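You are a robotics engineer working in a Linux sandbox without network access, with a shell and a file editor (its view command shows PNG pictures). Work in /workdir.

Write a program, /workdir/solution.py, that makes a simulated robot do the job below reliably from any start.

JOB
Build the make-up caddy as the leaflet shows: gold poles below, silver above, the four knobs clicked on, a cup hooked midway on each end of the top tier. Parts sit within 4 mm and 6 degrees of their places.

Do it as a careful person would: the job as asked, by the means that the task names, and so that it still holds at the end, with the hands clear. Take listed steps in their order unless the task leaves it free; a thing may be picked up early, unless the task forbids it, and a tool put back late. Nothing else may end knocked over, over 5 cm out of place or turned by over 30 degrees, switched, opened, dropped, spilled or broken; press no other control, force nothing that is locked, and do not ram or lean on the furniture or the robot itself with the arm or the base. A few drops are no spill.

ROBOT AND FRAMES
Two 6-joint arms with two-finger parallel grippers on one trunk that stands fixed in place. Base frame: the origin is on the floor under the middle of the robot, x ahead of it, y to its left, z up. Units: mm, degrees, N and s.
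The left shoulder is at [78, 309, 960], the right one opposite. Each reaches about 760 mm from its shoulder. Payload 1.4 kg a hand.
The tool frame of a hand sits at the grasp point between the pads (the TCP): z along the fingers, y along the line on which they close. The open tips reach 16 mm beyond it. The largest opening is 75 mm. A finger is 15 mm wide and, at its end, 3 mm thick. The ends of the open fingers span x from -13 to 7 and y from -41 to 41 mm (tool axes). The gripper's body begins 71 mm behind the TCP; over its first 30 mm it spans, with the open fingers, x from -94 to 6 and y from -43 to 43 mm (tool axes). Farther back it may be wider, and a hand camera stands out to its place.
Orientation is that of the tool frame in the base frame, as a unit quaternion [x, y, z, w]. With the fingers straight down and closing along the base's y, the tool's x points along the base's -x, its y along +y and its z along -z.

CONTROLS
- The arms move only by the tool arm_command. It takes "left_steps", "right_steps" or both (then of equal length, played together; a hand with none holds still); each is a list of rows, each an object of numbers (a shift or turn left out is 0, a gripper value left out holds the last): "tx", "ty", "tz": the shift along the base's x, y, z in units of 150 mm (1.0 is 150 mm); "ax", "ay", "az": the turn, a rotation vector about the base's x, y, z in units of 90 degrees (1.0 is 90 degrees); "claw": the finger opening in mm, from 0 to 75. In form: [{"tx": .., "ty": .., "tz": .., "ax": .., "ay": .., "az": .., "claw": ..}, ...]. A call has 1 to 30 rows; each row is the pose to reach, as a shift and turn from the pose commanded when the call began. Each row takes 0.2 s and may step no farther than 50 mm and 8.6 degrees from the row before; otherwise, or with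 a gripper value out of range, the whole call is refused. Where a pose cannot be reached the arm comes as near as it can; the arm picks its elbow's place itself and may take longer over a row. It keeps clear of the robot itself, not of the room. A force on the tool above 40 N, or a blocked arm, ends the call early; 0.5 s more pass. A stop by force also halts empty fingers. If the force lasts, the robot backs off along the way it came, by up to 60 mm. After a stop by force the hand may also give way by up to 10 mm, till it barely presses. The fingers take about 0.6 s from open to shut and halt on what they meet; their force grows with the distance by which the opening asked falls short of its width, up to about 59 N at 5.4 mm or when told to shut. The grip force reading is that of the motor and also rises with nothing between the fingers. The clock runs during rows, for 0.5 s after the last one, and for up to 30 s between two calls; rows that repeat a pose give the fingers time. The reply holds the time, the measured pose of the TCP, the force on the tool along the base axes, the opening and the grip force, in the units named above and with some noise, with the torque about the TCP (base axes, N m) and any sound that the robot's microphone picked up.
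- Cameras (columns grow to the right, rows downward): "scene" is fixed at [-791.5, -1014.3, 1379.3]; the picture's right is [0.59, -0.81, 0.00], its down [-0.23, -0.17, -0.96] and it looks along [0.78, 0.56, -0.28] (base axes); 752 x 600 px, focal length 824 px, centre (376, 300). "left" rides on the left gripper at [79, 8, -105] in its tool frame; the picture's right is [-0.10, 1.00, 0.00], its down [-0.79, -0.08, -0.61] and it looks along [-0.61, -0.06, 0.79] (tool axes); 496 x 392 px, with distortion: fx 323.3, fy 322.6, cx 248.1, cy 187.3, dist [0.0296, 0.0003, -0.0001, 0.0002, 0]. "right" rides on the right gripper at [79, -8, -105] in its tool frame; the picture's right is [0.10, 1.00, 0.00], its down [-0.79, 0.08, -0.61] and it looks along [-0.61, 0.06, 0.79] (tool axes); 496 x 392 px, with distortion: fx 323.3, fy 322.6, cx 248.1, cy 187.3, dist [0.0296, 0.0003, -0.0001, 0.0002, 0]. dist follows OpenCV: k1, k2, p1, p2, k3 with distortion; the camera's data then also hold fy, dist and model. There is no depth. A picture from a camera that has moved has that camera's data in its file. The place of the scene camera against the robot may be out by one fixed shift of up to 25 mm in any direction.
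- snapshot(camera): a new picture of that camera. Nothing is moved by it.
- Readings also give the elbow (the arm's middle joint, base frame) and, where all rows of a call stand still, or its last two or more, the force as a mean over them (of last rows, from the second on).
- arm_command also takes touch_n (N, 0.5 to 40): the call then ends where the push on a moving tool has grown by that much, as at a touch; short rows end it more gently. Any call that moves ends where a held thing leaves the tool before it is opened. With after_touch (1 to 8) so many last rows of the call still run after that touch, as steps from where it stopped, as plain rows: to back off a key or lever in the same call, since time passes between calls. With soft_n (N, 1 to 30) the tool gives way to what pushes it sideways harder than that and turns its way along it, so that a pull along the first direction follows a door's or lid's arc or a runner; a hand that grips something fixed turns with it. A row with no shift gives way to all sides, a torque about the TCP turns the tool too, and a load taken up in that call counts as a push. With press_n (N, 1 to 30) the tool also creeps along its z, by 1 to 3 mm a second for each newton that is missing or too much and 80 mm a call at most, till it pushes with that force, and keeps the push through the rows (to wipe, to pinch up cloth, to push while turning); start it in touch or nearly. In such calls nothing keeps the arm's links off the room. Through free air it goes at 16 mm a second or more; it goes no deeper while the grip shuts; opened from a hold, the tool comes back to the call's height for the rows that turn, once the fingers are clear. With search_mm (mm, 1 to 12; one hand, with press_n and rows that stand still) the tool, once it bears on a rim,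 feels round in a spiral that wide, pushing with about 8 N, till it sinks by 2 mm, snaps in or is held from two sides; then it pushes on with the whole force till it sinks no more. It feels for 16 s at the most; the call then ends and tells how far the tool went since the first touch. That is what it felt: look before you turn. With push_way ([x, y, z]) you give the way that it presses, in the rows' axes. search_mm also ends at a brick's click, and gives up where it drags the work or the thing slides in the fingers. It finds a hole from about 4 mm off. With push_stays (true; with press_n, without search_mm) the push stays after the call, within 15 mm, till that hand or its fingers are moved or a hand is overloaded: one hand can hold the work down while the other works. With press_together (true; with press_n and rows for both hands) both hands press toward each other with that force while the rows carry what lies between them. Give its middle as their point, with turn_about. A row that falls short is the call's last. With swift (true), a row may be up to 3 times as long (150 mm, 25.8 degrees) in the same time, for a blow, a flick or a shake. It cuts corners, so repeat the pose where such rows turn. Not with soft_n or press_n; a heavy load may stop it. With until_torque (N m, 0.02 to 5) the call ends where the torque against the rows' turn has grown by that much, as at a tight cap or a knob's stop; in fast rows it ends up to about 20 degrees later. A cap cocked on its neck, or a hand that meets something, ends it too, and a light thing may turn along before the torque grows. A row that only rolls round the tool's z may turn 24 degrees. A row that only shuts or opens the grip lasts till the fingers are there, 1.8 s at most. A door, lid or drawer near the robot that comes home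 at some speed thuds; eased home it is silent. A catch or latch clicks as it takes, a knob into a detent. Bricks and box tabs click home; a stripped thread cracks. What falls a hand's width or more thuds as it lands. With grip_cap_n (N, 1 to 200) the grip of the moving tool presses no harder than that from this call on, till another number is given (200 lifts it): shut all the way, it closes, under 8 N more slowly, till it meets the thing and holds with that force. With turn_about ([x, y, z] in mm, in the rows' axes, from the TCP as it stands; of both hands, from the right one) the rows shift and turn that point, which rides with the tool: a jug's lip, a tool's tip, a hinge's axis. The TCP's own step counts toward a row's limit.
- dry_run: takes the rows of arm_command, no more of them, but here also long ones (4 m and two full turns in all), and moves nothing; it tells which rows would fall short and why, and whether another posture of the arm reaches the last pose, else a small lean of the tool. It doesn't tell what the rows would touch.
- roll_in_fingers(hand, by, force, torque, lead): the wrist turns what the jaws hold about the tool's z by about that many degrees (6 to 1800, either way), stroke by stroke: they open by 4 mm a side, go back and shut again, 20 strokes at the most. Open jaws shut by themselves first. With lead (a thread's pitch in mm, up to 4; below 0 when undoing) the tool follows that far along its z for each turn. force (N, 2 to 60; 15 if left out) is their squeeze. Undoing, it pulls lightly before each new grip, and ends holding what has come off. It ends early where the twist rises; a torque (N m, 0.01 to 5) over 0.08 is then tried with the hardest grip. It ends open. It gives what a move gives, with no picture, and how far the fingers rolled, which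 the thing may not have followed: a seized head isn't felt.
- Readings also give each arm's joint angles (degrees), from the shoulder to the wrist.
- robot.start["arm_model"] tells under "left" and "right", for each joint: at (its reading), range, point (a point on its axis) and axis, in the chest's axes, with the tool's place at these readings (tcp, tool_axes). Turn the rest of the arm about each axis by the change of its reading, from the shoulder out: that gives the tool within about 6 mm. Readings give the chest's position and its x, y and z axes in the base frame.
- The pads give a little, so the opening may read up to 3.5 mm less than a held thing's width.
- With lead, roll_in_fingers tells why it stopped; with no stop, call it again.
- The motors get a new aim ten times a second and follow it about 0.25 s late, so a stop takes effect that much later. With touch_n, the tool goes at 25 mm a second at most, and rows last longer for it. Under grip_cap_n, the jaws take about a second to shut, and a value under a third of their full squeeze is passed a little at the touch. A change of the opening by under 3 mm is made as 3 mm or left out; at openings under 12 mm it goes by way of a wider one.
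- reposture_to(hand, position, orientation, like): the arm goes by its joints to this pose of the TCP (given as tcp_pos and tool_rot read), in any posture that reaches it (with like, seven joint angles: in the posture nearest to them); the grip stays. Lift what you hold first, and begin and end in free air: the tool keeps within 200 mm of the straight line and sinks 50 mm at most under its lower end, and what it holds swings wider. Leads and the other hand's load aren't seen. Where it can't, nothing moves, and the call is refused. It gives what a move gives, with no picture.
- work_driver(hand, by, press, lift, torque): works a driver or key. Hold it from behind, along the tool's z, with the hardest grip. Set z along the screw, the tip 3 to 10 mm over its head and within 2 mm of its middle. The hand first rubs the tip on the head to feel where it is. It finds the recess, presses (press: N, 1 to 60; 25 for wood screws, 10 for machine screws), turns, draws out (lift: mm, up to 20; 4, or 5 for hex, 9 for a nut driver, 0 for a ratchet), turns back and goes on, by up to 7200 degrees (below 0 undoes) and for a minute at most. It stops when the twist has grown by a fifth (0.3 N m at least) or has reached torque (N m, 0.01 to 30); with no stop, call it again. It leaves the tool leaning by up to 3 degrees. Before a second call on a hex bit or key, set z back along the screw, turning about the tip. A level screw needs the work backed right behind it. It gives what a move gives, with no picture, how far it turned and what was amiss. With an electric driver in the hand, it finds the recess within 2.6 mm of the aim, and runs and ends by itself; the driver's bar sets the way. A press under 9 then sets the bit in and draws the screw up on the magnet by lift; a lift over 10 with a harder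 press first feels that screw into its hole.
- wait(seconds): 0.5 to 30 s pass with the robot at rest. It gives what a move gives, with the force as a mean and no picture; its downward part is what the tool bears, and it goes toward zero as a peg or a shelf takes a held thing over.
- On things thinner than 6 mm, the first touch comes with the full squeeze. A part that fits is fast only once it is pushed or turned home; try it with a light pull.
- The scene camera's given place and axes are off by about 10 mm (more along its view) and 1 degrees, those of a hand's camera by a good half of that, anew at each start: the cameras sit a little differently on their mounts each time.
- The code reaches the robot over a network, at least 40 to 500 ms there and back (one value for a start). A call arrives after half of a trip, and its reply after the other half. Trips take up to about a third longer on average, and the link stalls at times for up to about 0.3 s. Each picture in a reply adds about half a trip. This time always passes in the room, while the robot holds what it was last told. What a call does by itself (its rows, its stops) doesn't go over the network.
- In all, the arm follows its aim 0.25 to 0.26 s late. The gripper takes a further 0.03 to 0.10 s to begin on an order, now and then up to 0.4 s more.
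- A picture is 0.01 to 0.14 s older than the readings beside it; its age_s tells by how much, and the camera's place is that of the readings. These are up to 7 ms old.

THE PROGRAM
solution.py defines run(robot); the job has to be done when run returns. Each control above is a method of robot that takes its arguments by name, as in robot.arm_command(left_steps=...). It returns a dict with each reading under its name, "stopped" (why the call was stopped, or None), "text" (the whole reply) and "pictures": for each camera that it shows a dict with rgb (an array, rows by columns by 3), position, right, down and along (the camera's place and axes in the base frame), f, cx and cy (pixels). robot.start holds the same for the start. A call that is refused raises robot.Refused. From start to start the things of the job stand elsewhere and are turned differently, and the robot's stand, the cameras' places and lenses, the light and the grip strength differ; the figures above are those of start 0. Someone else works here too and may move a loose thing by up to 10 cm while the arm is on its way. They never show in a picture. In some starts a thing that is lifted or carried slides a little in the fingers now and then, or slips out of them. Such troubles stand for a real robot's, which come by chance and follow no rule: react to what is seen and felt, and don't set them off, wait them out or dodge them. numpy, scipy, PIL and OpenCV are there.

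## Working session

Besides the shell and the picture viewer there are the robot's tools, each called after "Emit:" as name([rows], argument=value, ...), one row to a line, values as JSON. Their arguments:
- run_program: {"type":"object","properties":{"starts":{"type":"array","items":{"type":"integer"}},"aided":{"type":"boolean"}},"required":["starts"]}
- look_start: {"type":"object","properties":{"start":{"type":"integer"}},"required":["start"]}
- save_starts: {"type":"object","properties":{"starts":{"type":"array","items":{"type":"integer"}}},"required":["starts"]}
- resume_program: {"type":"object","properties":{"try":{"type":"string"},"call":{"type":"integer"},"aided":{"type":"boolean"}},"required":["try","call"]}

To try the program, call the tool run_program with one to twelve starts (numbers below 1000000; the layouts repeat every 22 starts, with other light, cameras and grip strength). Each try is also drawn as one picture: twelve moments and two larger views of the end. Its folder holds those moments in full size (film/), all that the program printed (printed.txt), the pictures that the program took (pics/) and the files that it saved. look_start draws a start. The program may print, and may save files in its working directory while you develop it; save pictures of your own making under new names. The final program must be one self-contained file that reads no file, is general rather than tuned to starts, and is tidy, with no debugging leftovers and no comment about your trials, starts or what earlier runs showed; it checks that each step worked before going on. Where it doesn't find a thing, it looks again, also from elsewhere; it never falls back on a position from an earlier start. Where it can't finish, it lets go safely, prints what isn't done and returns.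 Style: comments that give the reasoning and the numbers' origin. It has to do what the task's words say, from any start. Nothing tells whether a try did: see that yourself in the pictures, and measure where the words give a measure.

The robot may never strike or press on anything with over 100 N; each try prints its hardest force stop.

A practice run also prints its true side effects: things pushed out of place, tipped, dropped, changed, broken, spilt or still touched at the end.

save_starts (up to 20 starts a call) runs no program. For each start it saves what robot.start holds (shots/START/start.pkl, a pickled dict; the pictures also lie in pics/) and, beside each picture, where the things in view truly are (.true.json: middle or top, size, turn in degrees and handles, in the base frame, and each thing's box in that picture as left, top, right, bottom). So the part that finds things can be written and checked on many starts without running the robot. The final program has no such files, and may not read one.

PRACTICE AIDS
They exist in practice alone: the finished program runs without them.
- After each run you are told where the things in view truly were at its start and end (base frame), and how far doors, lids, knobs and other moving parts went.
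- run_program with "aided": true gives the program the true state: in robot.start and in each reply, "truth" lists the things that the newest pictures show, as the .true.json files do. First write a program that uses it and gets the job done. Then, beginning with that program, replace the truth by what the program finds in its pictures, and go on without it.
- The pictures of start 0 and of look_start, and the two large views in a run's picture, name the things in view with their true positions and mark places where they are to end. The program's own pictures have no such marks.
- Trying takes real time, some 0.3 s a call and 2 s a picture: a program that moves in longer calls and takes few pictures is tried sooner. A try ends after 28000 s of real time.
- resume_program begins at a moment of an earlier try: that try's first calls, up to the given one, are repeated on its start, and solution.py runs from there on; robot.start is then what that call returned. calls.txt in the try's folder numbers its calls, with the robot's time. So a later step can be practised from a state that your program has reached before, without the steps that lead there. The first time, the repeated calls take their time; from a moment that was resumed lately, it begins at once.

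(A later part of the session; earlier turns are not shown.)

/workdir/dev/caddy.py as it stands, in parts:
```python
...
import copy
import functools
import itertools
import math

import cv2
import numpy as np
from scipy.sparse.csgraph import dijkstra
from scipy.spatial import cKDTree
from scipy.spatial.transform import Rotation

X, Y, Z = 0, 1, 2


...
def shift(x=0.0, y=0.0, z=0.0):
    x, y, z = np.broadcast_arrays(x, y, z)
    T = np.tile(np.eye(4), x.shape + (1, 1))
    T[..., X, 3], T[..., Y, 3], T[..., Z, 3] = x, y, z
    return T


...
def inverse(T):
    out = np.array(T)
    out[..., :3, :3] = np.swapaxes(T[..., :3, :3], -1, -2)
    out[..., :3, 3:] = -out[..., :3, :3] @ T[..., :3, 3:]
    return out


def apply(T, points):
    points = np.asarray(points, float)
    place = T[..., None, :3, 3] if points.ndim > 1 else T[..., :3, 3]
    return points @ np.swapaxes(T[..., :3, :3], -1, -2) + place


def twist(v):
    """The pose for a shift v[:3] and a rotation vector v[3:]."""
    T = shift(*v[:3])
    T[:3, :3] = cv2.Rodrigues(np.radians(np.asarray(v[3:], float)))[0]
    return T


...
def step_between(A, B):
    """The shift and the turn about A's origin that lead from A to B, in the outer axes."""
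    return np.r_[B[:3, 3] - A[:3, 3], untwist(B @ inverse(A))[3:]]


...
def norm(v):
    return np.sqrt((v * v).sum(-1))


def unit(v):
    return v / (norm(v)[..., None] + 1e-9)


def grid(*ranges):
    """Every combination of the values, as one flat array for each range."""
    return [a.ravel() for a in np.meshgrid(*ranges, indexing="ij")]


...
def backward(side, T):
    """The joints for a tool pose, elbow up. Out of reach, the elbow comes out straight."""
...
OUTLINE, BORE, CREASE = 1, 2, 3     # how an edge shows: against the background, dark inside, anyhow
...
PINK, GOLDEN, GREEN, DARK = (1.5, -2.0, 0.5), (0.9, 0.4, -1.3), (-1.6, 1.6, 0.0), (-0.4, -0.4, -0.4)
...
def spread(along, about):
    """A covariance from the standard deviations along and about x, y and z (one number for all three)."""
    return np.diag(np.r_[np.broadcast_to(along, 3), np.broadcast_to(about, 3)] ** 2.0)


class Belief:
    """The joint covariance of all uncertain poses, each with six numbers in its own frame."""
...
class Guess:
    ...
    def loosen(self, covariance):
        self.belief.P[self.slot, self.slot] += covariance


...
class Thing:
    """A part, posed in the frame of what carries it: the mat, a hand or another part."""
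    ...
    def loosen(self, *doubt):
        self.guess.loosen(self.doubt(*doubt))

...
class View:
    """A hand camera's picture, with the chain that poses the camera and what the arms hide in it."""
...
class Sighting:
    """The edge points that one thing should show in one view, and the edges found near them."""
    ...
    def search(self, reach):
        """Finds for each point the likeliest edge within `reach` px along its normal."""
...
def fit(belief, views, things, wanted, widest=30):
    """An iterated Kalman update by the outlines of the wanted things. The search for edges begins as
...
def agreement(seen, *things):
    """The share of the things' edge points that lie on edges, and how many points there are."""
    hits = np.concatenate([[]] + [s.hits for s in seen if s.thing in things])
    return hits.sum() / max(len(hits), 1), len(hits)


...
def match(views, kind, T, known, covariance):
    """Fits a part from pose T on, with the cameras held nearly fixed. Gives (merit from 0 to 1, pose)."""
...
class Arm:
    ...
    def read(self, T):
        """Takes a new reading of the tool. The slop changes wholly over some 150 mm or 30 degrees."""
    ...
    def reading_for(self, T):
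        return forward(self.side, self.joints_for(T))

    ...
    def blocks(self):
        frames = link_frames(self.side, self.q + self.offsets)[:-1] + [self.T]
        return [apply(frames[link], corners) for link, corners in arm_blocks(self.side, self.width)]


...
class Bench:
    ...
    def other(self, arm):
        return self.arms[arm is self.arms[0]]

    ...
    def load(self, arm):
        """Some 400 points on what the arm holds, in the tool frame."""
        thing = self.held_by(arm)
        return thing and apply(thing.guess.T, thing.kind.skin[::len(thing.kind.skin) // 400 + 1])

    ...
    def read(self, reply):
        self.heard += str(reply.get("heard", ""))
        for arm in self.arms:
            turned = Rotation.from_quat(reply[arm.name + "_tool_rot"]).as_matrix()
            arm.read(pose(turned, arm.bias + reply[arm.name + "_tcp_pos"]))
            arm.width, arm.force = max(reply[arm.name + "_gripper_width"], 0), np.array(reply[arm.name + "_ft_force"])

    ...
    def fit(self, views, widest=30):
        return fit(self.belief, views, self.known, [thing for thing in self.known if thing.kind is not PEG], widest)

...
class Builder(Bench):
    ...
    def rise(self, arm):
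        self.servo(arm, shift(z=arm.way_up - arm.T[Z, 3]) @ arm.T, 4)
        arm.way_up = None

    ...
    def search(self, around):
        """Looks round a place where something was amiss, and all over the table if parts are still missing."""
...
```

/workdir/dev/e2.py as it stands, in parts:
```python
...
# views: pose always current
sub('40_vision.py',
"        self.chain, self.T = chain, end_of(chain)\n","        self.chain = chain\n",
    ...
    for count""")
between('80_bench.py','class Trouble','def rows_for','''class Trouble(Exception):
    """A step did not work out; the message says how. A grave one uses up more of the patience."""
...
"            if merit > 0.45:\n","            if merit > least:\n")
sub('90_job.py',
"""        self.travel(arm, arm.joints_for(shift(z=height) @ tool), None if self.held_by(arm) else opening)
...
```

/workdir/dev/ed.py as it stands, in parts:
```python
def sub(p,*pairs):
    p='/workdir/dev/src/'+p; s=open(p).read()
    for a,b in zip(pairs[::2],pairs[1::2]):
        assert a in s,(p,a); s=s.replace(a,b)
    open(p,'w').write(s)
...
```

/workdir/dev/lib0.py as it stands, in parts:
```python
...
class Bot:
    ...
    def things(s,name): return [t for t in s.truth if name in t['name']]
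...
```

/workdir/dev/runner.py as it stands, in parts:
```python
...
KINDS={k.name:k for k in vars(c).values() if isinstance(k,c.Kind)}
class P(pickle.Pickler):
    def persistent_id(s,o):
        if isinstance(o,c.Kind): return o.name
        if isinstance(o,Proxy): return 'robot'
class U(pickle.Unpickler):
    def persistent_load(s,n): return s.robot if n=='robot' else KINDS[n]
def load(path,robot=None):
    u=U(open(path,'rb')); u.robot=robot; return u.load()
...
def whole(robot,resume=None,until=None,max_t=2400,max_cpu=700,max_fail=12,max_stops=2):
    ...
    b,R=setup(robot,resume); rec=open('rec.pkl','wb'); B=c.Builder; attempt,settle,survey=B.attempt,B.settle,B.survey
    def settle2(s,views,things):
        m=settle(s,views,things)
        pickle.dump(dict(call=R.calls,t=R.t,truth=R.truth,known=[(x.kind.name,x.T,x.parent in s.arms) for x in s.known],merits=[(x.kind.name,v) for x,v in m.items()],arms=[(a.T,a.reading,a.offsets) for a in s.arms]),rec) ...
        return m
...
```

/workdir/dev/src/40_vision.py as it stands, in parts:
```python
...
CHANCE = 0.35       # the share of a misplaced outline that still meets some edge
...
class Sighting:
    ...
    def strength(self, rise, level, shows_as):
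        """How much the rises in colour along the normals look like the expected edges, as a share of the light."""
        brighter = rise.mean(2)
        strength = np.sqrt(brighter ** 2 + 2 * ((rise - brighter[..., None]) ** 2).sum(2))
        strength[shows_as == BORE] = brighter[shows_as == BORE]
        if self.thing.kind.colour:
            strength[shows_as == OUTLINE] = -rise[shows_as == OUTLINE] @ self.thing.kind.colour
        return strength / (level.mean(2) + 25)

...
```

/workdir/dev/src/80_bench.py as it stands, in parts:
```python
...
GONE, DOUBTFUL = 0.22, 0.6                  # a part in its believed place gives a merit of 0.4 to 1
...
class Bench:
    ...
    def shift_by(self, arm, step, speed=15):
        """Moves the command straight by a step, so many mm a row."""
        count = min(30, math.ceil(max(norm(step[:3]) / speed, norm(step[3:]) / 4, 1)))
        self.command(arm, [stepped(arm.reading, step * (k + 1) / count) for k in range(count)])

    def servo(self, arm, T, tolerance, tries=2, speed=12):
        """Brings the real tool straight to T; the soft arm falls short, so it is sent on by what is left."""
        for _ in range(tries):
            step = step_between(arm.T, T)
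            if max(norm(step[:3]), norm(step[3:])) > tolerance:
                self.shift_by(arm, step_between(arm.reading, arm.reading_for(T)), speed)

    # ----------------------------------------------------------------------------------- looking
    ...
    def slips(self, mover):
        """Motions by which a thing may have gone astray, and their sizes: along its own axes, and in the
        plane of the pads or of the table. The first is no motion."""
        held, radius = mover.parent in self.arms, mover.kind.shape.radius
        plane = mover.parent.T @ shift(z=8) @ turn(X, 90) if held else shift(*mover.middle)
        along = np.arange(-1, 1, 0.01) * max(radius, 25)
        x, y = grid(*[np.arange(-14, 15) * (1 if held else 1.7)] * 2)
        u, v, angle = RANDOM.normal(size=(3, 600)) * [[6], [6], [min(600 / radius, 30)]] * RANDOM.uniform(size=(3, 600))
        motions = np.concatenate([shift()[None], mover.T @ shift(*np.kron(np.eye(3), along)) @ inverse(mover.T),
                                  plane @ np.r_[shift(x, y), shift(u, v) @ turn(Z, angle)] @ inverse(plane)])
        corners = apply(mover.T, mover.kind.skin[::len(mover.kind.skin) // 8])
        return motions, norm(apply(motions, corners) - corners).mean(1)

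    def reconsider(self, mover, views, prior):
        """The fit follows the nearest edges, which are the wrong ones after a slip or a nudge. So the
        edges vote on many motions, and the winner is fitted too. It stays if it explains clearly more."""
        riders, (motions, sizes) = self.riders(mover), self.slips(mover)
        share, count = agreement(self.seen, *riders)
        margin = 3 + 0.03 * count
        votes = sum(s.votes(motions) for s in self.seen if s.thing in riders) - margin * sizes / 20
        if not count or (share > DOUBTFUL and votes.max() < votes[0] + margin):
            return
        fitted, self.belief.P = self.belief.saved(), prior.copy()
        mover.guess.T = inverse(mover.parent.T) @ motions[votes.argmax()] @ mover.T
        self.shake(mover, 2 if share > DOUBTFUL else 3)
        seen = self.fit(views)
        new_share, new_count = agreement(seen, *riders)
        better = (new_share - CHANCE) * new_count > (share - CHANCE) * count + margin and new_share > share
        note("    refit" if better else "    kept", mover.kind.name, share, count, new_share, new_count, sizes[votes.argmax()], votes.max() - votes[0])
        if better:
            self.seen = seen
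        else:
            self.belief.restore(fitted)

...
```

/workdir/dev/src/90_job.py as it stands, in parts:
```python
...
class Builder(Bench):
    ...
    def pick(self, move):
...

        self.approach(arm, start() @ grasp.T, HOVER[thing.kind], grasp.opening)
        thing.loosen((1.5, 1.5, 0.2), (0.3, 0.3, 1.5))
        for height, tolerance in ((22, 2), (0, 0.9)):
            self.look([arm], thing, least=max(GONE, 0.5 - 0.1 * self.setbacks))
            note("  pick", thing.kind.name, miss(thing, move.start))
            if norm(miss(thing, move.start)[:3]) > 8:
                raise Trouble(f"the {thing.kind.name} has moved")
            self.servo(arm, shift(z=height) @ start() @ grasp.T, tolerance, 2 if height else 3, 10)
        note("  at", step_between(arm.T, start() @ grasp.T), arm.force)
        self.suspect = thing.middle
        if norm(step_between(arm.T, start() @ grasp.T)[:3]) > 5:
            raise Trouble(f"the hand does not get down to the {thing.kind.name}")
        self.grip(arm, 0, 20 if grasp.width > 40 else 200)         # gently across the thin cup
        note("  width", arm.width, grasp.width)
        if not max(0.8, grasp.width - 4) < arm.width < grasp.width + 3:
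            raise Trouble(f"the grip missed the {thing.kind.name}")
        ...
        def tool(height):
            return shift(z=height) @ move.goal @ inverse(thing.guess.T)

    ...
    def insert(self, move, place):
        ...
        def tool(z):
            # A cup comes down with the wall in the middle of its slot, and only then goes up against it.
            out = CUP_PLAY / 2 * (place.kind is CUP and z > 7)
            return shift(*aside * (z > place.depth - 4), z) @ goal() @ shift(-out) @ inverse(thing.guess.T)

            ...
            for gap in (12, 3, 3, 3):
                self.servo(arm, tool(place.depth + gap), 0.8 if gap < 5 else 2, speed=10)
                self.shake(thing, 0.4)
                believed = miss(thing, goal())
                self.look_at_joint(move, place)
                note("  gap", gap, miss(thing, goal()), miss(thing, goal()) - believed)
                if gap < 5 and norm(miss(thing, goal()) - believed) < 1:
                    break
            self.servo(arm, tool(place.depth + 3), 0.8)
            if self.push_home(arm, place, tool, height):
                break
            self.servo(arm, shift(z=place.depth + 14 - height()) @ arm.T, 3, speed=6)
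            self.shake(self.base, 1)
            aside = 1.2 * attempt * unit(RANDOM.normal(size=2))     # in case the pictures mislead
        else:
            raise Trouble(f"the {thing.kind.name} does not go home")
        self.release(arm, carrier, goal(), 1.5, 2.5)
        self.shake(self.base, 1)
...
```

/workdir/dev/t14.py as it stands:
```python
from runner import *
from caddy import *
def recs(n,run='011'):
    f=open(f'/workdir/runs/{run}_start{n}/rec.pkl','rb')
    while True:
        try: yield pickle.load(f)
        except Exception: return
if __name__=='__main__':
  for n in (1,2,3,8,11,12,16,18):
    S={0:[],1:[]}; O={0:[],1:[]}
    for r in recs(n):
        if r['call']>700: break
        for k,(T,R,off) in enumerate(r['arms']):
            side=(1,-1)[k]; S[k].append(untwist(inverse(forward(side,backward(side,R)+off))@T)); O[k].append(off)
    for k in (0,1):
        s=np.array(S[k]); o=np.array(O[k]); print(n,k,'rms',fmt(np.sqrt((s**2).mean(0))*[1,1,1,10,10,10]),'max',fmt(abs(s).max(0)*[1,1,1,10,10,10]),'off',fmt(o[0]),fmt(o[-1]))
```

View /workdir/tmp/m.png

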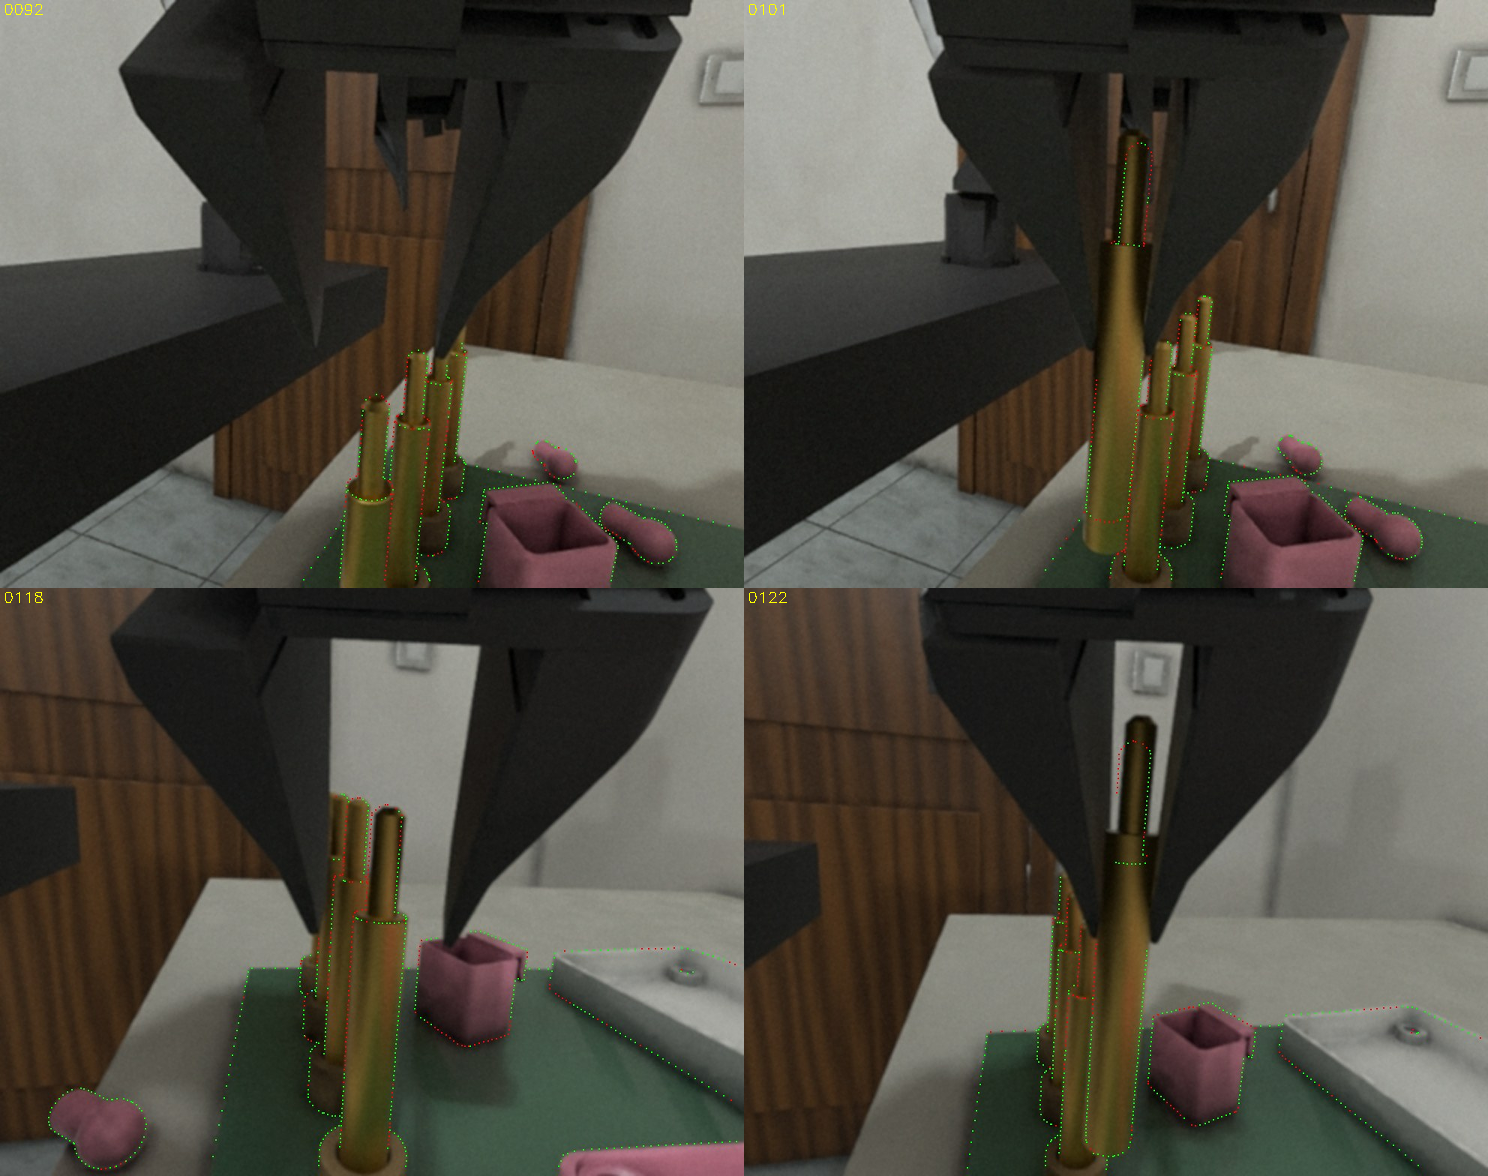

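```bash
cd /workdir/dev; cat > t23.py <<'E'
"""edge measures on recorded looks"""
from t14 import *
import json,glob
from PIL import Image
def pic(d,call,name):
    for k in (call,call-1):
        f=f'{d}/pics/{k:03d}_{name}'
        if os.path.exists(f+'.png'):
            p=json.load(open(f+'.json')); p['rgb']=np.array(Image.open(f+'.png').convert('RGB')); return p
def cases(kindname,runs,every=1):
    for run,n in runs:
        d=f'/workdir/runs/{run}_start{n}'; b=load(sorted(glob.glob(d+'/ck/base_*'))[0]); i=0
        for r in recs(n,run):
            if not any(k==kindname for k,_ in r['merits']) or len(r['merits'])>2 or r['call']>(420 if 'gold' in kindname else 900): continue
            i+=1
            if i%every: continue
            ps=[(a,pic(d,r['call'],a.name),s) for a,s in zip(b.arms,r['arms'])]
            for a,p,(T,R,off) in ps: a.q=backward(a.side,R); a.slop.T=np.eye(4); a.slop.T=inverse(a.T)@T
            held=[T for k,T,h in r['known'] if h]
            for a in b.arms: a.width=({'gold pole':12.6,'silver pole':12.6,'knob':19.2}.get(kindname,3) if held and norm(held[0][:3,3]-a.T[:3,3])<130 and a is min(b.arms,key=lambda a:norm(held[0][:3,3]-a.T[:3,3])) else 34 if not held else 75)
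            views=[View(p,a.balance,[a.T@a.mount.T],a.blocks()+b.other(a).blocks()) for a,p,s in ps if p]
            yield n,r,views,b
def variant(name):
    def strength(self,rise,level,shows_as):
        brighter=rise.mean(2); s=np.sqrt(brighter**2+2*((rise-brighter[...,None])**2).sum(2)); s[shows_as==BORE]=brighter[shows_as==BORE]
        col=self.thing.kind.colour; o=shows_as==OUTLINE
        if col:
            c_=-rise[o]@col
            if col is not GOLDEN or name=='colour': s[o]=c_
            elif name=='plain': pass
            elif name=='max': s[o]=np.maximum(c_,.5*s[o])
            elif name in('rel','relmix'):
                inside,outside=level[o]-rise[o]/2+8,level[o]+rise[o]/2+8
                g=lambda x: np.log(np.maximum(x[...,2],1)/np.maximum((x[...,0]+x[...,1])/2,1))
                k=g(outside)-g(inside)
                s[o]=s[o]*np.clip(k/.1+(.5 if name=='relmix' else 0),0,1)
        return s/(level.mean(2)+25)
    Sighting.strength=strength
if __name__=='__main__':
  names=('colour','plain','max','rel','relmix'); out={k:[] for k in names}; rng=np.random.default_rng(0)
  runs=[('011',n) for n in (1,2,8,11,12)]+[('014',n) for n in (1,3,7,14,16,18)]
  for n,r,views,b in cases('gold pole',runs[int(sys.argv[1])::2],2):
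    gold=[(i,T,h) for i,(k,T,h) in enumerate(r['known']) if k=='gold pole']
    i=min(gold,key=lambda g:min(norm(g[1][:3,3]+[0,0,70]-a.T[:3,3]) for a in b.arms)-100*g[2])[0]
    kicks=rng.normal(size=(4,6))*[1.2,1.2,1.2,.7,.7,0]
    for name in names:
        variant(name); res=[]
        for kick in kicks:
            B=Belief(); things=[Thing(B,KINDS[k],None,T,spread(0,0)) for k,T,h in r['known']]; t=things[i]
            t.guess.T=t.guess.T@shift(z=60)@twist(kick)@shift(z=-60); t.loosen(1.5,1.5)
            sh,cnt=agreement(fit(B,views,things,[t]),t); res.append((sh,t.middle))
        m=np.array([x[1] for x in res]); v=unit(views[0].T[:3,3]-m[0]); dm=m-np.median(m,0)
        if len(views)==1: dm-=np.outer(dm@v,v)
        out[name].append((np.mean([x[0] for x in res]),norm(dm).max(),len(views)))
  for name in names:
    o=np.array(out[name])
    for nv in (1,2): q=o[o[:,2]==nv]; print(name,nv,len(q),'share',np.percentile(q[:,0],[5,25,50]).round(2),'scatter',np.percentile(q[:,1],[50,75,90,97]).round(2))
E
(python3 t23.py 0 > ../tmp/f1.txt 2>&1 &); time python3 t23.py 1; sleep 15; cat ../tmp/f1.txt
```

```text
Traceback (most recent call last):
  File "/workdir/dev/t23.py", line 52, in <module>
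    m=np.array([x[1] for x in res]); v=unit(views[0].T[:3,3]-m[0]); dm=m-np.median(m,0)
                                            ~~~~~^^^
IndexError: list index out of rangeTraceback (most recent call last):
  File "/workdir/dev/t23.py", line 52, in <module>
    m=np.array([x[1] for x in res]); v=unit(views[0].T[:3,3]-m[0]); dm=m-np.median(m,0)
                                            ~~~~~^^^
IndexError: list index out of range

real	0m1.532s
user	0m1.320s
sys	0m0.071s
```

```bash
cd /workdir/dev; ls ../runs/011_start2/pics | grep png | sed -n '25,50p' | tr '\n' ' '; echo; grep -n " look " ../runs/011_start2/log.txt | head -12 | cut -c1-60; ls ../runs/014_start7/pics | grep png | sed -n '20,50p' | tr '\n' ' '; grep " look " ../runs/014_start7/log.txt | cut -d' ' -f1 | tr '\n' ' '
```

```text
056_right.png 062_right.png 066_right.png 070_right.png 077_right.png 079_right.png 081_right.png 087_right.png 091_left.png 093_left.png 100_left.png 103_left.png 106_left.png 113_left.png 116_right.png 119_right.png 126_right.png 129_right.png 132_right.png 139_right.png 140_scene.png 143_right.png 145_right.png 150_right.png 154_left.png 156_right.png 
26:53 105     look ((knob 0.81))
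29:56 108     look ((knob 0.70))
34:62 114     look ((knob 0.73))
42:71 125     look ((knob 0.86))
47:74 131     look ((knob 0.77))
50:76 133     look ((knob 0.77))
55:82 139     look ((knob 0.74))
63:93 155     look ((knob 0.77))
71:96 161     look ((base 0.92))
74:98 163     look ((base 0.81))
79:105 170     look ((base 0.85))
87:116 186     look ((base 0.93))
059_right.png 062_right.png 068_left.png 072_left.png 073_scene.png 078_right.png 081_right.png 088_right.png 092_right.png 095_right.png 101_right.png 102_scene.png 107_right.png 110_right.png 117_right.png 121_left.png 124_right.png 125_left.png 128_left.png 129_right.png 67 70 76 87 92 95 101 104 108 111 
```

```bash
cd /workdir/dev; python3 - <<'E'
s=open('t23.py').read()
a=s.index('def pic('); b=s.index('def cases')
s=s[:a]+'''import functools
@functools.cache
def index(d):
    cmd={int(l.split()[0]) for l in open(d+'/calls.log')}; fs=sorted((f for f in glob.glob(d+'/pics/*.png') if '/000_' not in f),key=lambda f:int(f.split('/')[-1].split('_')[0]))
    return dict(zip([k for k in range(1,max(cmd)+20) if k not in cmd],fs))
def pic(d,call,name):
    for k in (call,call-1):
        f=index(d).get(k)
        if not f or 'scene' in f: return
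        if name in f.split('/')[-1]:
            p=json.load(open(f[:-4]+'.json')); p['rgb']=np.array(Image.open(f).convert('RGB')); return p
'''+s[b:]
open('t23.py','w').write(s)
E
(python3 t23.py 0 > ../tmp/f1.txt 2>&1 &); time python3 t23.py 1; sleep 15; cat ../tmp/f1.txt
```

```text
colour 1 15 share [0.49 0.72 0.77] scatter [0.55 1.07 1.38 1.98]
colour 2 22 share [0.55 0.59 0.7 ] scatter [0.66 0.9  1.19 1.35]
plain 1 15 share [0.79 0.83 0.88] scatter [0.93 1.24 2.06 2.31]
plain 2 22 share [0.71 0.82 0.86] scatter [0.8  1.53 2.09 2.31]
max 1 15 share [0.77 0.83 0.89] scatter [0.62 1.4  1.57 2.04]
max 2 22 share [0.69 0.73 0.8 ] scatter [0.73 1.09 1.61 2.07]
rel 1 15 share [0.67 0.84 0.89] scatter [0.77 1.32 1.83 2.21]
rel 2 22 share [0.76 0.81 0.86] scatter [0.74 1.01 1.94 2.6 ]
relmix 1 15 share [0.72 0.85 0.89] scatter [0.75 1.25 1.88 2.29]
relmix 2 22 share [0.71 0.8  0.87] scatter [0.74 0.96 2.02 2.51]
real	1m50.547s
user	1m48.345s
sys	0m0.324s
```

```bash
cd /workdir/dev; cat ../tmp/f1.txt; cat > t24.py <<'E'
from t23 import *
def variant(name):
    def strength(self,rise,level,shows_as):
        brighter=rise.mean(2); s=np.sqrt(brighter**2+2*((rise-brighter[...,None])**2).sum(2)); s[shows_as==BORE]=brighter[shows_as==BORE]
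        col=self.thing.kind.colour; o=shows_as==OUTLINE
        if col:
            if col is not GOLDEN or name=='colour': s[o]=-rise[o]@col
            elif name=='plain': pass
            else:
                floor,width,eps=name
                g=lambda x: (x@col)/(x.mean(2)+eps)
                s[o]*=np.clip((g(level[o]-rise[o]/2)-g(level[o]+rise[o]/2))/width,floor,1)
        return s/(level.mean(2)+25)
    Sighting.strength=strength
if __name__=='__main__':
  names=('colour',(0,.3,3),(.2,.4,3),(0,.6,3),(.1,.8,3)); out={k:[] for k in names}; rng=np.random.default_rng(0)
  runs=[('011',n) for n in (1,2,8,11,12)]+[('014',n) for n in (1,3,7,14,16,18)]
  for n,r,views,b in cases('gold pole',runs[int(sys.argv[1])::2],2):
    if not views: continue
    gold=[(i,T,h) for i,(k,T,h) in enumerate(r['known']) if k=='gold pole']
    i=min(gold,key=lambda g:min(norm(g[1][:3,3]+[0,0,70]-a.T[:3,3]) for a in b.arms)-100*g[2])[0]
    kicks=rng.normal(size=(4,6))*[1.2,1.2,1.2,.7,.7,0]
    for name in names:
        variant(name); res=[]
        for kick in kicks:
            B=Belief(); things=[Thing(B,KINDS[k],None,T,spread(0,0)) for k,T,h in r['known']]; t=things[i]
            t.guess.T=t.guess.T@shift(z=60)@twist(kick)@shift(z=-60); t.loosen(1.5,1.5)
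            sh,cnt=agreement(fit(B,views,things,[t]),t); res.append((sh,apply(t.T,[0,0,0 if r['known'][i][2] else 80])))
        m=np.array([x[1] for x in res]); v=unit(views[0].T[:3,3]-m[0]); dm=m-np.median(m,0)
        if len(views)==1: dm-=np.outer(dm@v,v)
        out[name].append((np.mean([x[0] for x in res]),norm(dm[:,:2]).max(),len(views),abs(dm[:,2]).max()))
  pickle.dump(out,open(f'../tmp/o{sys.argv[1]}.pkl','wb'))
E
(python3 t24.py 0 > ../tmp/f1.txt 2>&1 &); python3 t24.py 1; while pgrep -f t24.py >/dev/null; do sleep 2; done; cat ../tmp/f1.txt; cat > t25.py <<'E'
import pickle,numpy as np
A,B=[pickle.load(open(f'../tmp/o{k}.pkl','rb')) for k in (0,1)]
for name in A:
    o=np.array(A[name]+B[name])
    for nv in (1,2): q=o[o[:,2]==nv]; print(name,nv,len(q),'share',np.percentile(q[:,0],[5,25,50]).round(2),'lateral',np.percentile(q[:,1],[50,75,90,97]).round(2),'z',np.percentile(q[:,3],[50,75,90,97]).round(2))
E
python3 t25.py
```

```text
colour 1 21 share [0.57 0.72 0.77] scatter [0.8  1.69 2.49 2.92]
colour 2 41 share [0.56 0.67 0.76] scatter [0.85 1.24 2.69 3.33]
plain 1 21 share [0.79 0.87 0.92] scatter [1.06 2.13 2.47 2.79]
plain 2 41 share [0.74 0.83 0.88] scatter [1.09 1.81 2.99 3.32]
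max 1 21 share [0.8  0.83 0.89] scatter [0.99 2.22 2.34 2.72]
max 2 41 share [0.68 0.78 0.85] scatter [0.9  1.39 2.87 3.1 ]
rel 1 21 share [0.64 0.84 0.91] scatter [0.94 2.13 2.44 2.63]
rel 2 41 share [0.77 0.84 0.91] scatter [0.82 1.39 2.31 3.17]
relmix 1 21 share [0.73 0.86 0.91] scatter [0.96 2.14 2.64 3.04]
relmix 2 41 share [0.79 0.84 0.89] scatter [0.96 1.52 2.86 3.15]
colour 1 36 share [0.49 0.72 0.77] lateral [0.22 0.44 0.86 1.04] z [0.4  1.33 2.36 2.7 ]
colour 2 63 share [0.56 0.66 0.73] lateral [0.37 0.59 1.14 3.55] z [0.3  0.57 1.7  2.46]
(0, 0.3, 3) 1 36 share [0.6  0.78 0.85] lateral [0.25 0.48 0.83 1.  ] z [0.43 1.39 2.4  2.7 ]
(0, 0.3, 3) 2 63 share [0.73 0.81 0.86] lateral [0.21 0.36 1.66 2.49] z [0.54 1.17 1.97 2.59]
(0.2, 0.4, 3) 1 36 share [0.64 0.82 0.87] lateral [0.2  0.4  0.74 0.86] z [0.46 1.34 2.3  2.4 ]
(0.2, 0.4, 3) 2 63 share [0.72 0.78 0.86] lateral [0.23 0.41 1.64 2.67] z [0.38 0.88 1.67 2.07]
(0, 0.6, 3) 1 36 share [0.55 0.74 0.82] lateral [0.23 0.42 0.78 0.92] z [0.51 1.31 2.38 2.69]
(0, 0.6, 3) 2 63 share [0.66 0.74 0.82] lateral [0.24 0.56 1.65 2.48] z [0.52 0.89 1.6  2.1 ]
(0.1, 0.8, 3) 1 36 share [0.57 0.77 0.84] lateral [0.2  0.44 0.75 0.96] z [0.47 1.39 2.36 2.69]
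(0.1, 0.8, 3) 2 63 share [0.68 0.76 0.83] lateral [0.22 0.5  1.46 2.49] z [0.48 0.86 1.47 2.03]
```

```bash
cd /workdir/dev; cat > t26.py <<'E'
from t23 import *
def variant(name):
    def strength(self,rise,level,shows_as):
        brighter=rise.mean(2); s=np.sqrt(brighter**2+2*((rise-brighter[...,None])**2).sum(2)); s[shows_as==BORE]=brighter[shows_as==BORE]
        col=self.thing.kind.colour; o=shows_as==OUTLINE
        if col:
            if name=='colour': s[o]=-rise[o]@col
            else:
                floor,width,eps=name
                g=lambda x: (x@col)/(x.mean(2)+eps)
                s[o]*=np.clip((g(level[o]-rise[o]/2)-g(level[o]+rise[o]/2))/width,floor,1)
        return s/(level.mean(2)+25)
    Sighting.strength=strength
if __name__=='__main__':
  names=('colour',(0,.3,3),(.2,.4,3),(.1,.8,3)); out={k:[] for k in names}; rng=np.random.default_rng(0); K=sys.argv[1]
  runs=[('011',n) for n in (1,2,8,11,12)]+[('014',n) for n in (1,4,13,14,18)]
  for n,r,views,b in cases(K,runs,3 if K=='knob' else 1):
    if not views: continue
    gold=[(i,T,h) for i,(k,T,h) in enumerate(r['known']) if k==K]
    i=min(gold,key=lambda g:min(norm(g[1][:3,3]-a.T[:3,3]) for a in b.arms)-100*g[2])[0]
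    kicks=rng.normal(size=(4,6))*[1.2,1.2,1.2,1.5,1.5,1.5]
    for name in names:
        variant(name); res=[]
        for kick in kicks:
            B=Belief(); things=[Thing(B,KINDS[k],None,T,spread(0,0)) for k,T,h in r['known']]; t=things[i]
            t.guess.T=t.guess.T@shift(z=20)@twist(kick)@shift(z=-20); t.loosen(1.5,2.5)
            sh,cnt=agreement(fit(B,views,things,[t]),t); res.append((sh,apply(t.T,[0,0,0] if K=='knob' else [22,0,30])))
        m=np.array([x[1] for x in res]); v=unit(views[0].T[:3,3]-m[0]); dm=m-np.median(m,0)
        if len(views)==1: dm-=np.outer(dm@v,v)
        out[name].append((np.mean([x[0] for x in res]),norm(dm[:,:2]).max(),len(views),abs(dm[:,2]).max()))
  for name in out:
    o=np.array(out[name])
    for nv in (1,2): q=o[o[:,2]==nv]; print(K,name,nv,len(q),'share',np.percentile(q[:,0],[5,25,50]).round(2),'lateral',np.percentile(q[:,1],[50,75,90,97]).round(2),'z',np.percentile(q[:,3],[50,75,90,97]).round(2))
E
sed -i 's/else 900)/else 1100)/' t23.py
(python3 t26.py cup > ../tmp/f1.txt 2>&1 &); python3 t26.py knob; while pgrep -f t26.py >/dev/null; do sleep 2; done; cat ../tmp/f1.txt
```

```text
knob colour 1 77 share [0.45 0.67 0.87] lateral [0.2  0.47 1.28 3.28] z [0.06 0.19 0.81 1.7 ]
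knob colour 2 58 share [0.51 0.58 0.65] lateral [0.7  1.28 2.22 2.79] z [0.17 0.6  0.96 1.42]
knob (0, 0.3, 3) 1 77 share [0.45 0.69 0.87] lateral [0.22 0.42 1.28 1.65] z [0.08 0.21 0.54 1.47]
knob (0, 0.3, 3) 2 58 share [0.55 0.6  0.7 ] lateral [0.72 1.25 1.75 2.84] z [0.2  0.43 0.85 1.41]
knob (0.2, 0.4, 3) 1 77 share [0.45 0.71 0.88] lateral [0.22 0.5  1.29 1.77] z [0.06 0.17 0.53 1.43]
knob (0.2, 0.4, 3) 2 58 share [0.53 0.62 0.7 ] lateral [0.73 1.33 1.87 3.13] z [0.22 0.43 0.81 1.33]
knob (0.1, 0.8, 3) 1 77 share [0.44 0.66 0.87] lateral [0.2  0.49 1.29 2.19] z [0.06 0.14 0.6  1.62]
knob (0.1, 0.8, 3) 2 58 share [0.52 0.57 0.67] lateral [0.81 1.33 1.84 2.95] z [0.21 0.42 0.78 1.25]
cup colour 1 75 share [0.62 0.72 0.8 ] lateral [0.36 0.7  1.24 1.81] z [0.37 0.7  1.19 1.77]
cup colour 2 34 share [0.53 0.58 0.62] lateral [0.34 0.52 0.86 1.26] z [0.28 0.47 0.65 0.89]
cup (0, 0.3, 3) 1 75 share [0.57 0.74 0.8 ] lateral [0.46 0.73 1.07 1.63] z [0.4  0.63 1.34 2.05]
cup (0, 0.3, 3) 2 34 share [0.54 0.59 0.64] lateral [0.34 0.63 0.77 0.93] z [0.34 0.59 1.14 1.96]
cup (0.2, 0.4, 3) 1 75 share [0.59 0.74 0.8 ] lateral [0.38 0.73 0.99 1.77] z [0.36 0.77 1.2  2.19]
cup (0.2, 0.4, 3) 2 34 share [0.58 0.62 0.64] lateral [0.36 0.62 0.78 0.92] z [0.28 0.66 1.32 1.56]
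cup (0.1, 0.8, 3) 1 75 share [0.54 0.7  0.77] lateral [0.38 0.71 1.05 1.66] z [0.37 0.68 1.21 2.17]
cup (0.1, 0.8, 3) 2 34 share [0.52 0.57 0.61] lateral [0.4  0.68 0.77 0.94] z [0.41 0.62 1.26 1.54]
```

```bash
cd /workdir; python3 - <<'E'
import glob,re,numpy as np
v=[]
for f in glob.glob('runs/01[134]*/log.txt'):
    if re.search('011_start1[68]',f): continue
    for l in open(f):
        m=re.search(r'  at \[([^\]]*)\]',l)
        if m: v.append([float(x) for x in m.group(1).split()])
v=np.array(v); print(len(v),np.percentile(np.linalg.norm(v[:,:3],axis=1),[50,75,90,95,99]).round(1))
# small steps: commanded vs achieved
R=[]
for f in glob.glob('runs/01[134]*/calls.log'):
    if re.search('011_start1[68]',f): continue
    last={}
    for l in open(f):
        m=re.match(r'\d+ \S+ arm_command (\w+) (\d+) \[([^\]]*)\].*?\[([-\d., ]*)\] F \[([^\]]*)\]',l)
        if not m: continue
        h=m.group(1); c=np.array(m.group(3).split(),float); p=np.array(m.group(4).split(','),float); F=np.array(m.group(5).split(','),float)
        if h in last and m.group(2)=='1' and abs(F).max()<5: R.append(np.r_[c[:3],p-last[h][0],last[h][1][:3],np.hypot(p[0]-60,p[1]-(300 if h=='left' else -300))])
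        last[h]=(p,c)
R=np.array(R); print(len(R))
for lo,hi in ((0,400),(400,500),(500,560),(560,800)):
    q=R[(R[:,9]>lo)&(R[:,9]<=hi)]
    for rev in (0,1):
        o=[]
        for k in range(3):
            s=q[(abs(q[:,k])>1)&(abs(q[:,k])<4)&((q[:,k]*q[:,6+k]<0)==rev)]
            g=s[:,3+k]/s[:,k]; o.append('%d %s'%(len(s),np.percentile(g,[10,50,90]).round(1) if len(s) else ''))
        print(lo,hi,'rev' if rev else 'same',*o,sep=' | ')
E
```

```text
157 [ 0.9  1.6  2.4  3.2 12.2]
1090
0 | 400 | same | 37 [0.2 0.9 1.6] | 30 [0.6 1.1 1.7] | 62 [0.7 1.3 1.8]
0 | 400 | rev | 61 [0.4 1.  1.5] | 41 [0.4 0.8 1.3] | 27 [0.1 0.7 1.5]
400 | 500 | same | 46 [0.3 0.9 1.5] | 54 [0.5 1.  1.5] | 127 [0.3 1.2 1.8]
400 | 500 | rev | 110 [0.3 0.9 1.5] | 72 [0.5 1.  1.5] | 52 [-0.1  0.7  1.6]
500 | 560 | same | 30 [0.5 0.9 1.8] | 27 [0.5 0.9 1.4] | 59 [0.2 1.  1.9]
500 | 560 | rev | 47 [0.2 0.9 1.6] | 31 [0.3 0.8 1.6] | 36 [-0.1  0.7  1.4]
560 | 800 | same | 33 [0.4 0.8 1.8] | 32 [0.1 1.1 1.7] | 53 [0.3 1.1 2.9]
560 | 800 | rev | 39 [0.4 1.  1.6] | 48 [0.4 0.9 1.5] | 40 [0.1 0.7 2.4]
```

```bash
cd /workdir/dev; cat > e4.py <<'E'
from ed import *
sub('40_vision.py',
"""        if self.thing.kind.colour:
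            strength[shows_as == OUTLINE] = -rise[shows_as == OUTLINE] @ self.thing.kind.colour
""","""        outline, colour = shows_as == OUTLINE, self.thing.kind.colour
        if colour is GOLDEN:        # metal is nearly black at its rim, so its tint counts rather than its light
            inside, outside = ((rgb @ colour) / (rgb.mean(2) + 3) for rgb in (level - rise / 2, level + rise / 2))
            strength[outline] *= np.clip((inside - outside)[outline] / 0.4, 0.2, 1)
        elif colour:
            strength[outline] = -rise[outline] @ colour
""")
sub('80_bench.py',
"x, y = grid(*[np.arange(-14, 15) * (1 if held else 1.7)] * 2)","x, y = grid(*[np.linspace(-1, 1, 41) * (14 if held else 22)] * 2)",
"""        margin = 3 + 0.03 * count
        votes = sum(s.votes(motions) for s in self.seen if s.thing in riders) - margin * sizes / 20
        if not count or (share > DOUBTFUL and votes.max() < votes[0] + margin):
            return
""","""        margins = (3 + 0.03 * count) * (1 + np.minimum(sizes, 12) / 6)      # a long jump needs more proof
        votes = sum(s.votes(motions) for s in self.seen if s.thing in riders) - margins
        if not count or (share > DOUBTFUL and votes.max() < votes[0] + margins[0]):
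            return
""",
"better = (new_share - CHANCE) * new_count > (share - CHANCE) * count + margin and new_share > share",
"better = (new_share - share) * min(count, new_count) > margins[votes.argmax()]",
'''        """Brings the real tool straight to T; the soft arm falls short, so it is sent on by what is left."""
        for _ in range(tries):
            step = step_between(arm.T, T)
            if max(norm(step[:3]), norm(step[3:])) > tolerance:
                self.shift_by(arm, step_between(arm.reading, arm.reading_for(T)), speed)
''','''        """Brings the real tool straight to T. The soft arm misses, so it is sent on by what is left; far
        out it sticks and then jumps, so later steps are cut down."""
        for share in (1, 1, 0.7, 0.5, 0.5)[:tries]:
            step = step_between(arm.T, T)
            if max(norm(step[:3]), norm(step[3:])) > tolerance:
                self.shift_by(arm, share * step_between(arm.reading, arm.reading_for(T)), speed)
''')
sub('90_job.py',"tolerance, 2 if height else 3, 10)","tolerance, 2 if height else 5, 10)",
"            self.servo(arm, tool(place.depth + 3), 0.8)\n","            self.servo(arm, tool(place.depth + 3), 0.8, 4)\n")
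s=open('runner.py').read()
s=s.replace("""    def settle2(s,views,things):
""","""    os.makedirs('lk',exist_ok=True); init=c.View.__init__
    def init2(v,picture,balance,chain,blocks): init(v,picture,balance,chain,blocks); v.args=picture,balance,chain,blocks
    c.View.__init__=init2
    def settle2(s,views,things):
        seen,s.seen=s.seen,[]; P(open('lk/%04d.pkl'%R.calls,'wb')).dump((s,views,things)); s.seen=seen
""")
s=s.replace("""        if isinstance(o,Proxy): return 'robot'
""","""        if isinstance(o,Proxy): return 'robot'
    def reducer_override(s,o):
        return (c.View,o.args) if isinstance(o,c.View) and hasattr(o,'args') and o.args[2] is o.chain and not getattr(s,'plain',0) else NotImplemented
""")
open('runner.py','w').write(s)
E
python3 e4.py; python3 build.py; sed -n '/^class P/,/^def load/p' runner.py
```

```text
class Proxy:
    def __init__(s,robot,calls=0):
        s.r=robot; s.start=robot.start; s.Refused=robot.Refused; s.calls=calls; s.t=robot.start.get('time_s',0); s.truth=None; s.stops=0; s.cl=open('calls.log','w',buffering=1); s.last=robot.start
    def __getattr__(s,name):
        def f(**k):
            r=getattr(s.r,name)(**k); s.calls+=1; s.t=r.get('time_s',s.t); s.truth=r.get('truth',s.truth)
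            if name!='snapshot':
                s.last=r; h='left' if 'left_steps' in k or k.get('hand')=='left' else 'right'; rows=k.get(h+'_steps',[{}])
                print(s.calls,s.t,name,h,len(rows),fmt(np.array([rows[-1].get(a,0)*(150 if a[0]=='t' else 90) for a in('tx','ty','tz','ax','ay','az')])),rows[-1].get('claw',''),{a:b for a,b in k.items() if 'steps' not in a} or '',r.get(h+'_tcp_pos'),'F',r.get(h+'_ft_force'),'w',r.get(h+'_gripper_width'),r.get(h+'_grasp_force'),r.get('stopped') or '',[l for l in r['text'].split('\n') if 'sound' in l.lower() or 'heard' in l.lower()] or '',file=s.cl)
                s.stops+=bool(r.get('stopped'))
                if r.get('stopped') or any('sound' in a for a in r): print(r['text'][:1500],file=open('stops.log','a'))
            return r
        return f
KINDS={k.name:k for k in vars(c).values() if isinstance(k,c.Kind)}
class P(pickle.Pickler):
    def persistent_id(s,o):
        if isinstance(o,c.Kind): return o.name
        if isinstance(o,Proxy): return 'robot'
    def reducer_override(s,o):
        return (c.View,o.args) if isinstance(o,c.View) and hasattr(o,'args') and o.args[2] is o.chain and not getattr(s,'plain',0) else NotImplemented
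class U(pickle.Unpickler):
    def persistent_load(s,n): return s.robot if n=='robot' else KINDS[n]
def load(path,robot=None):
```

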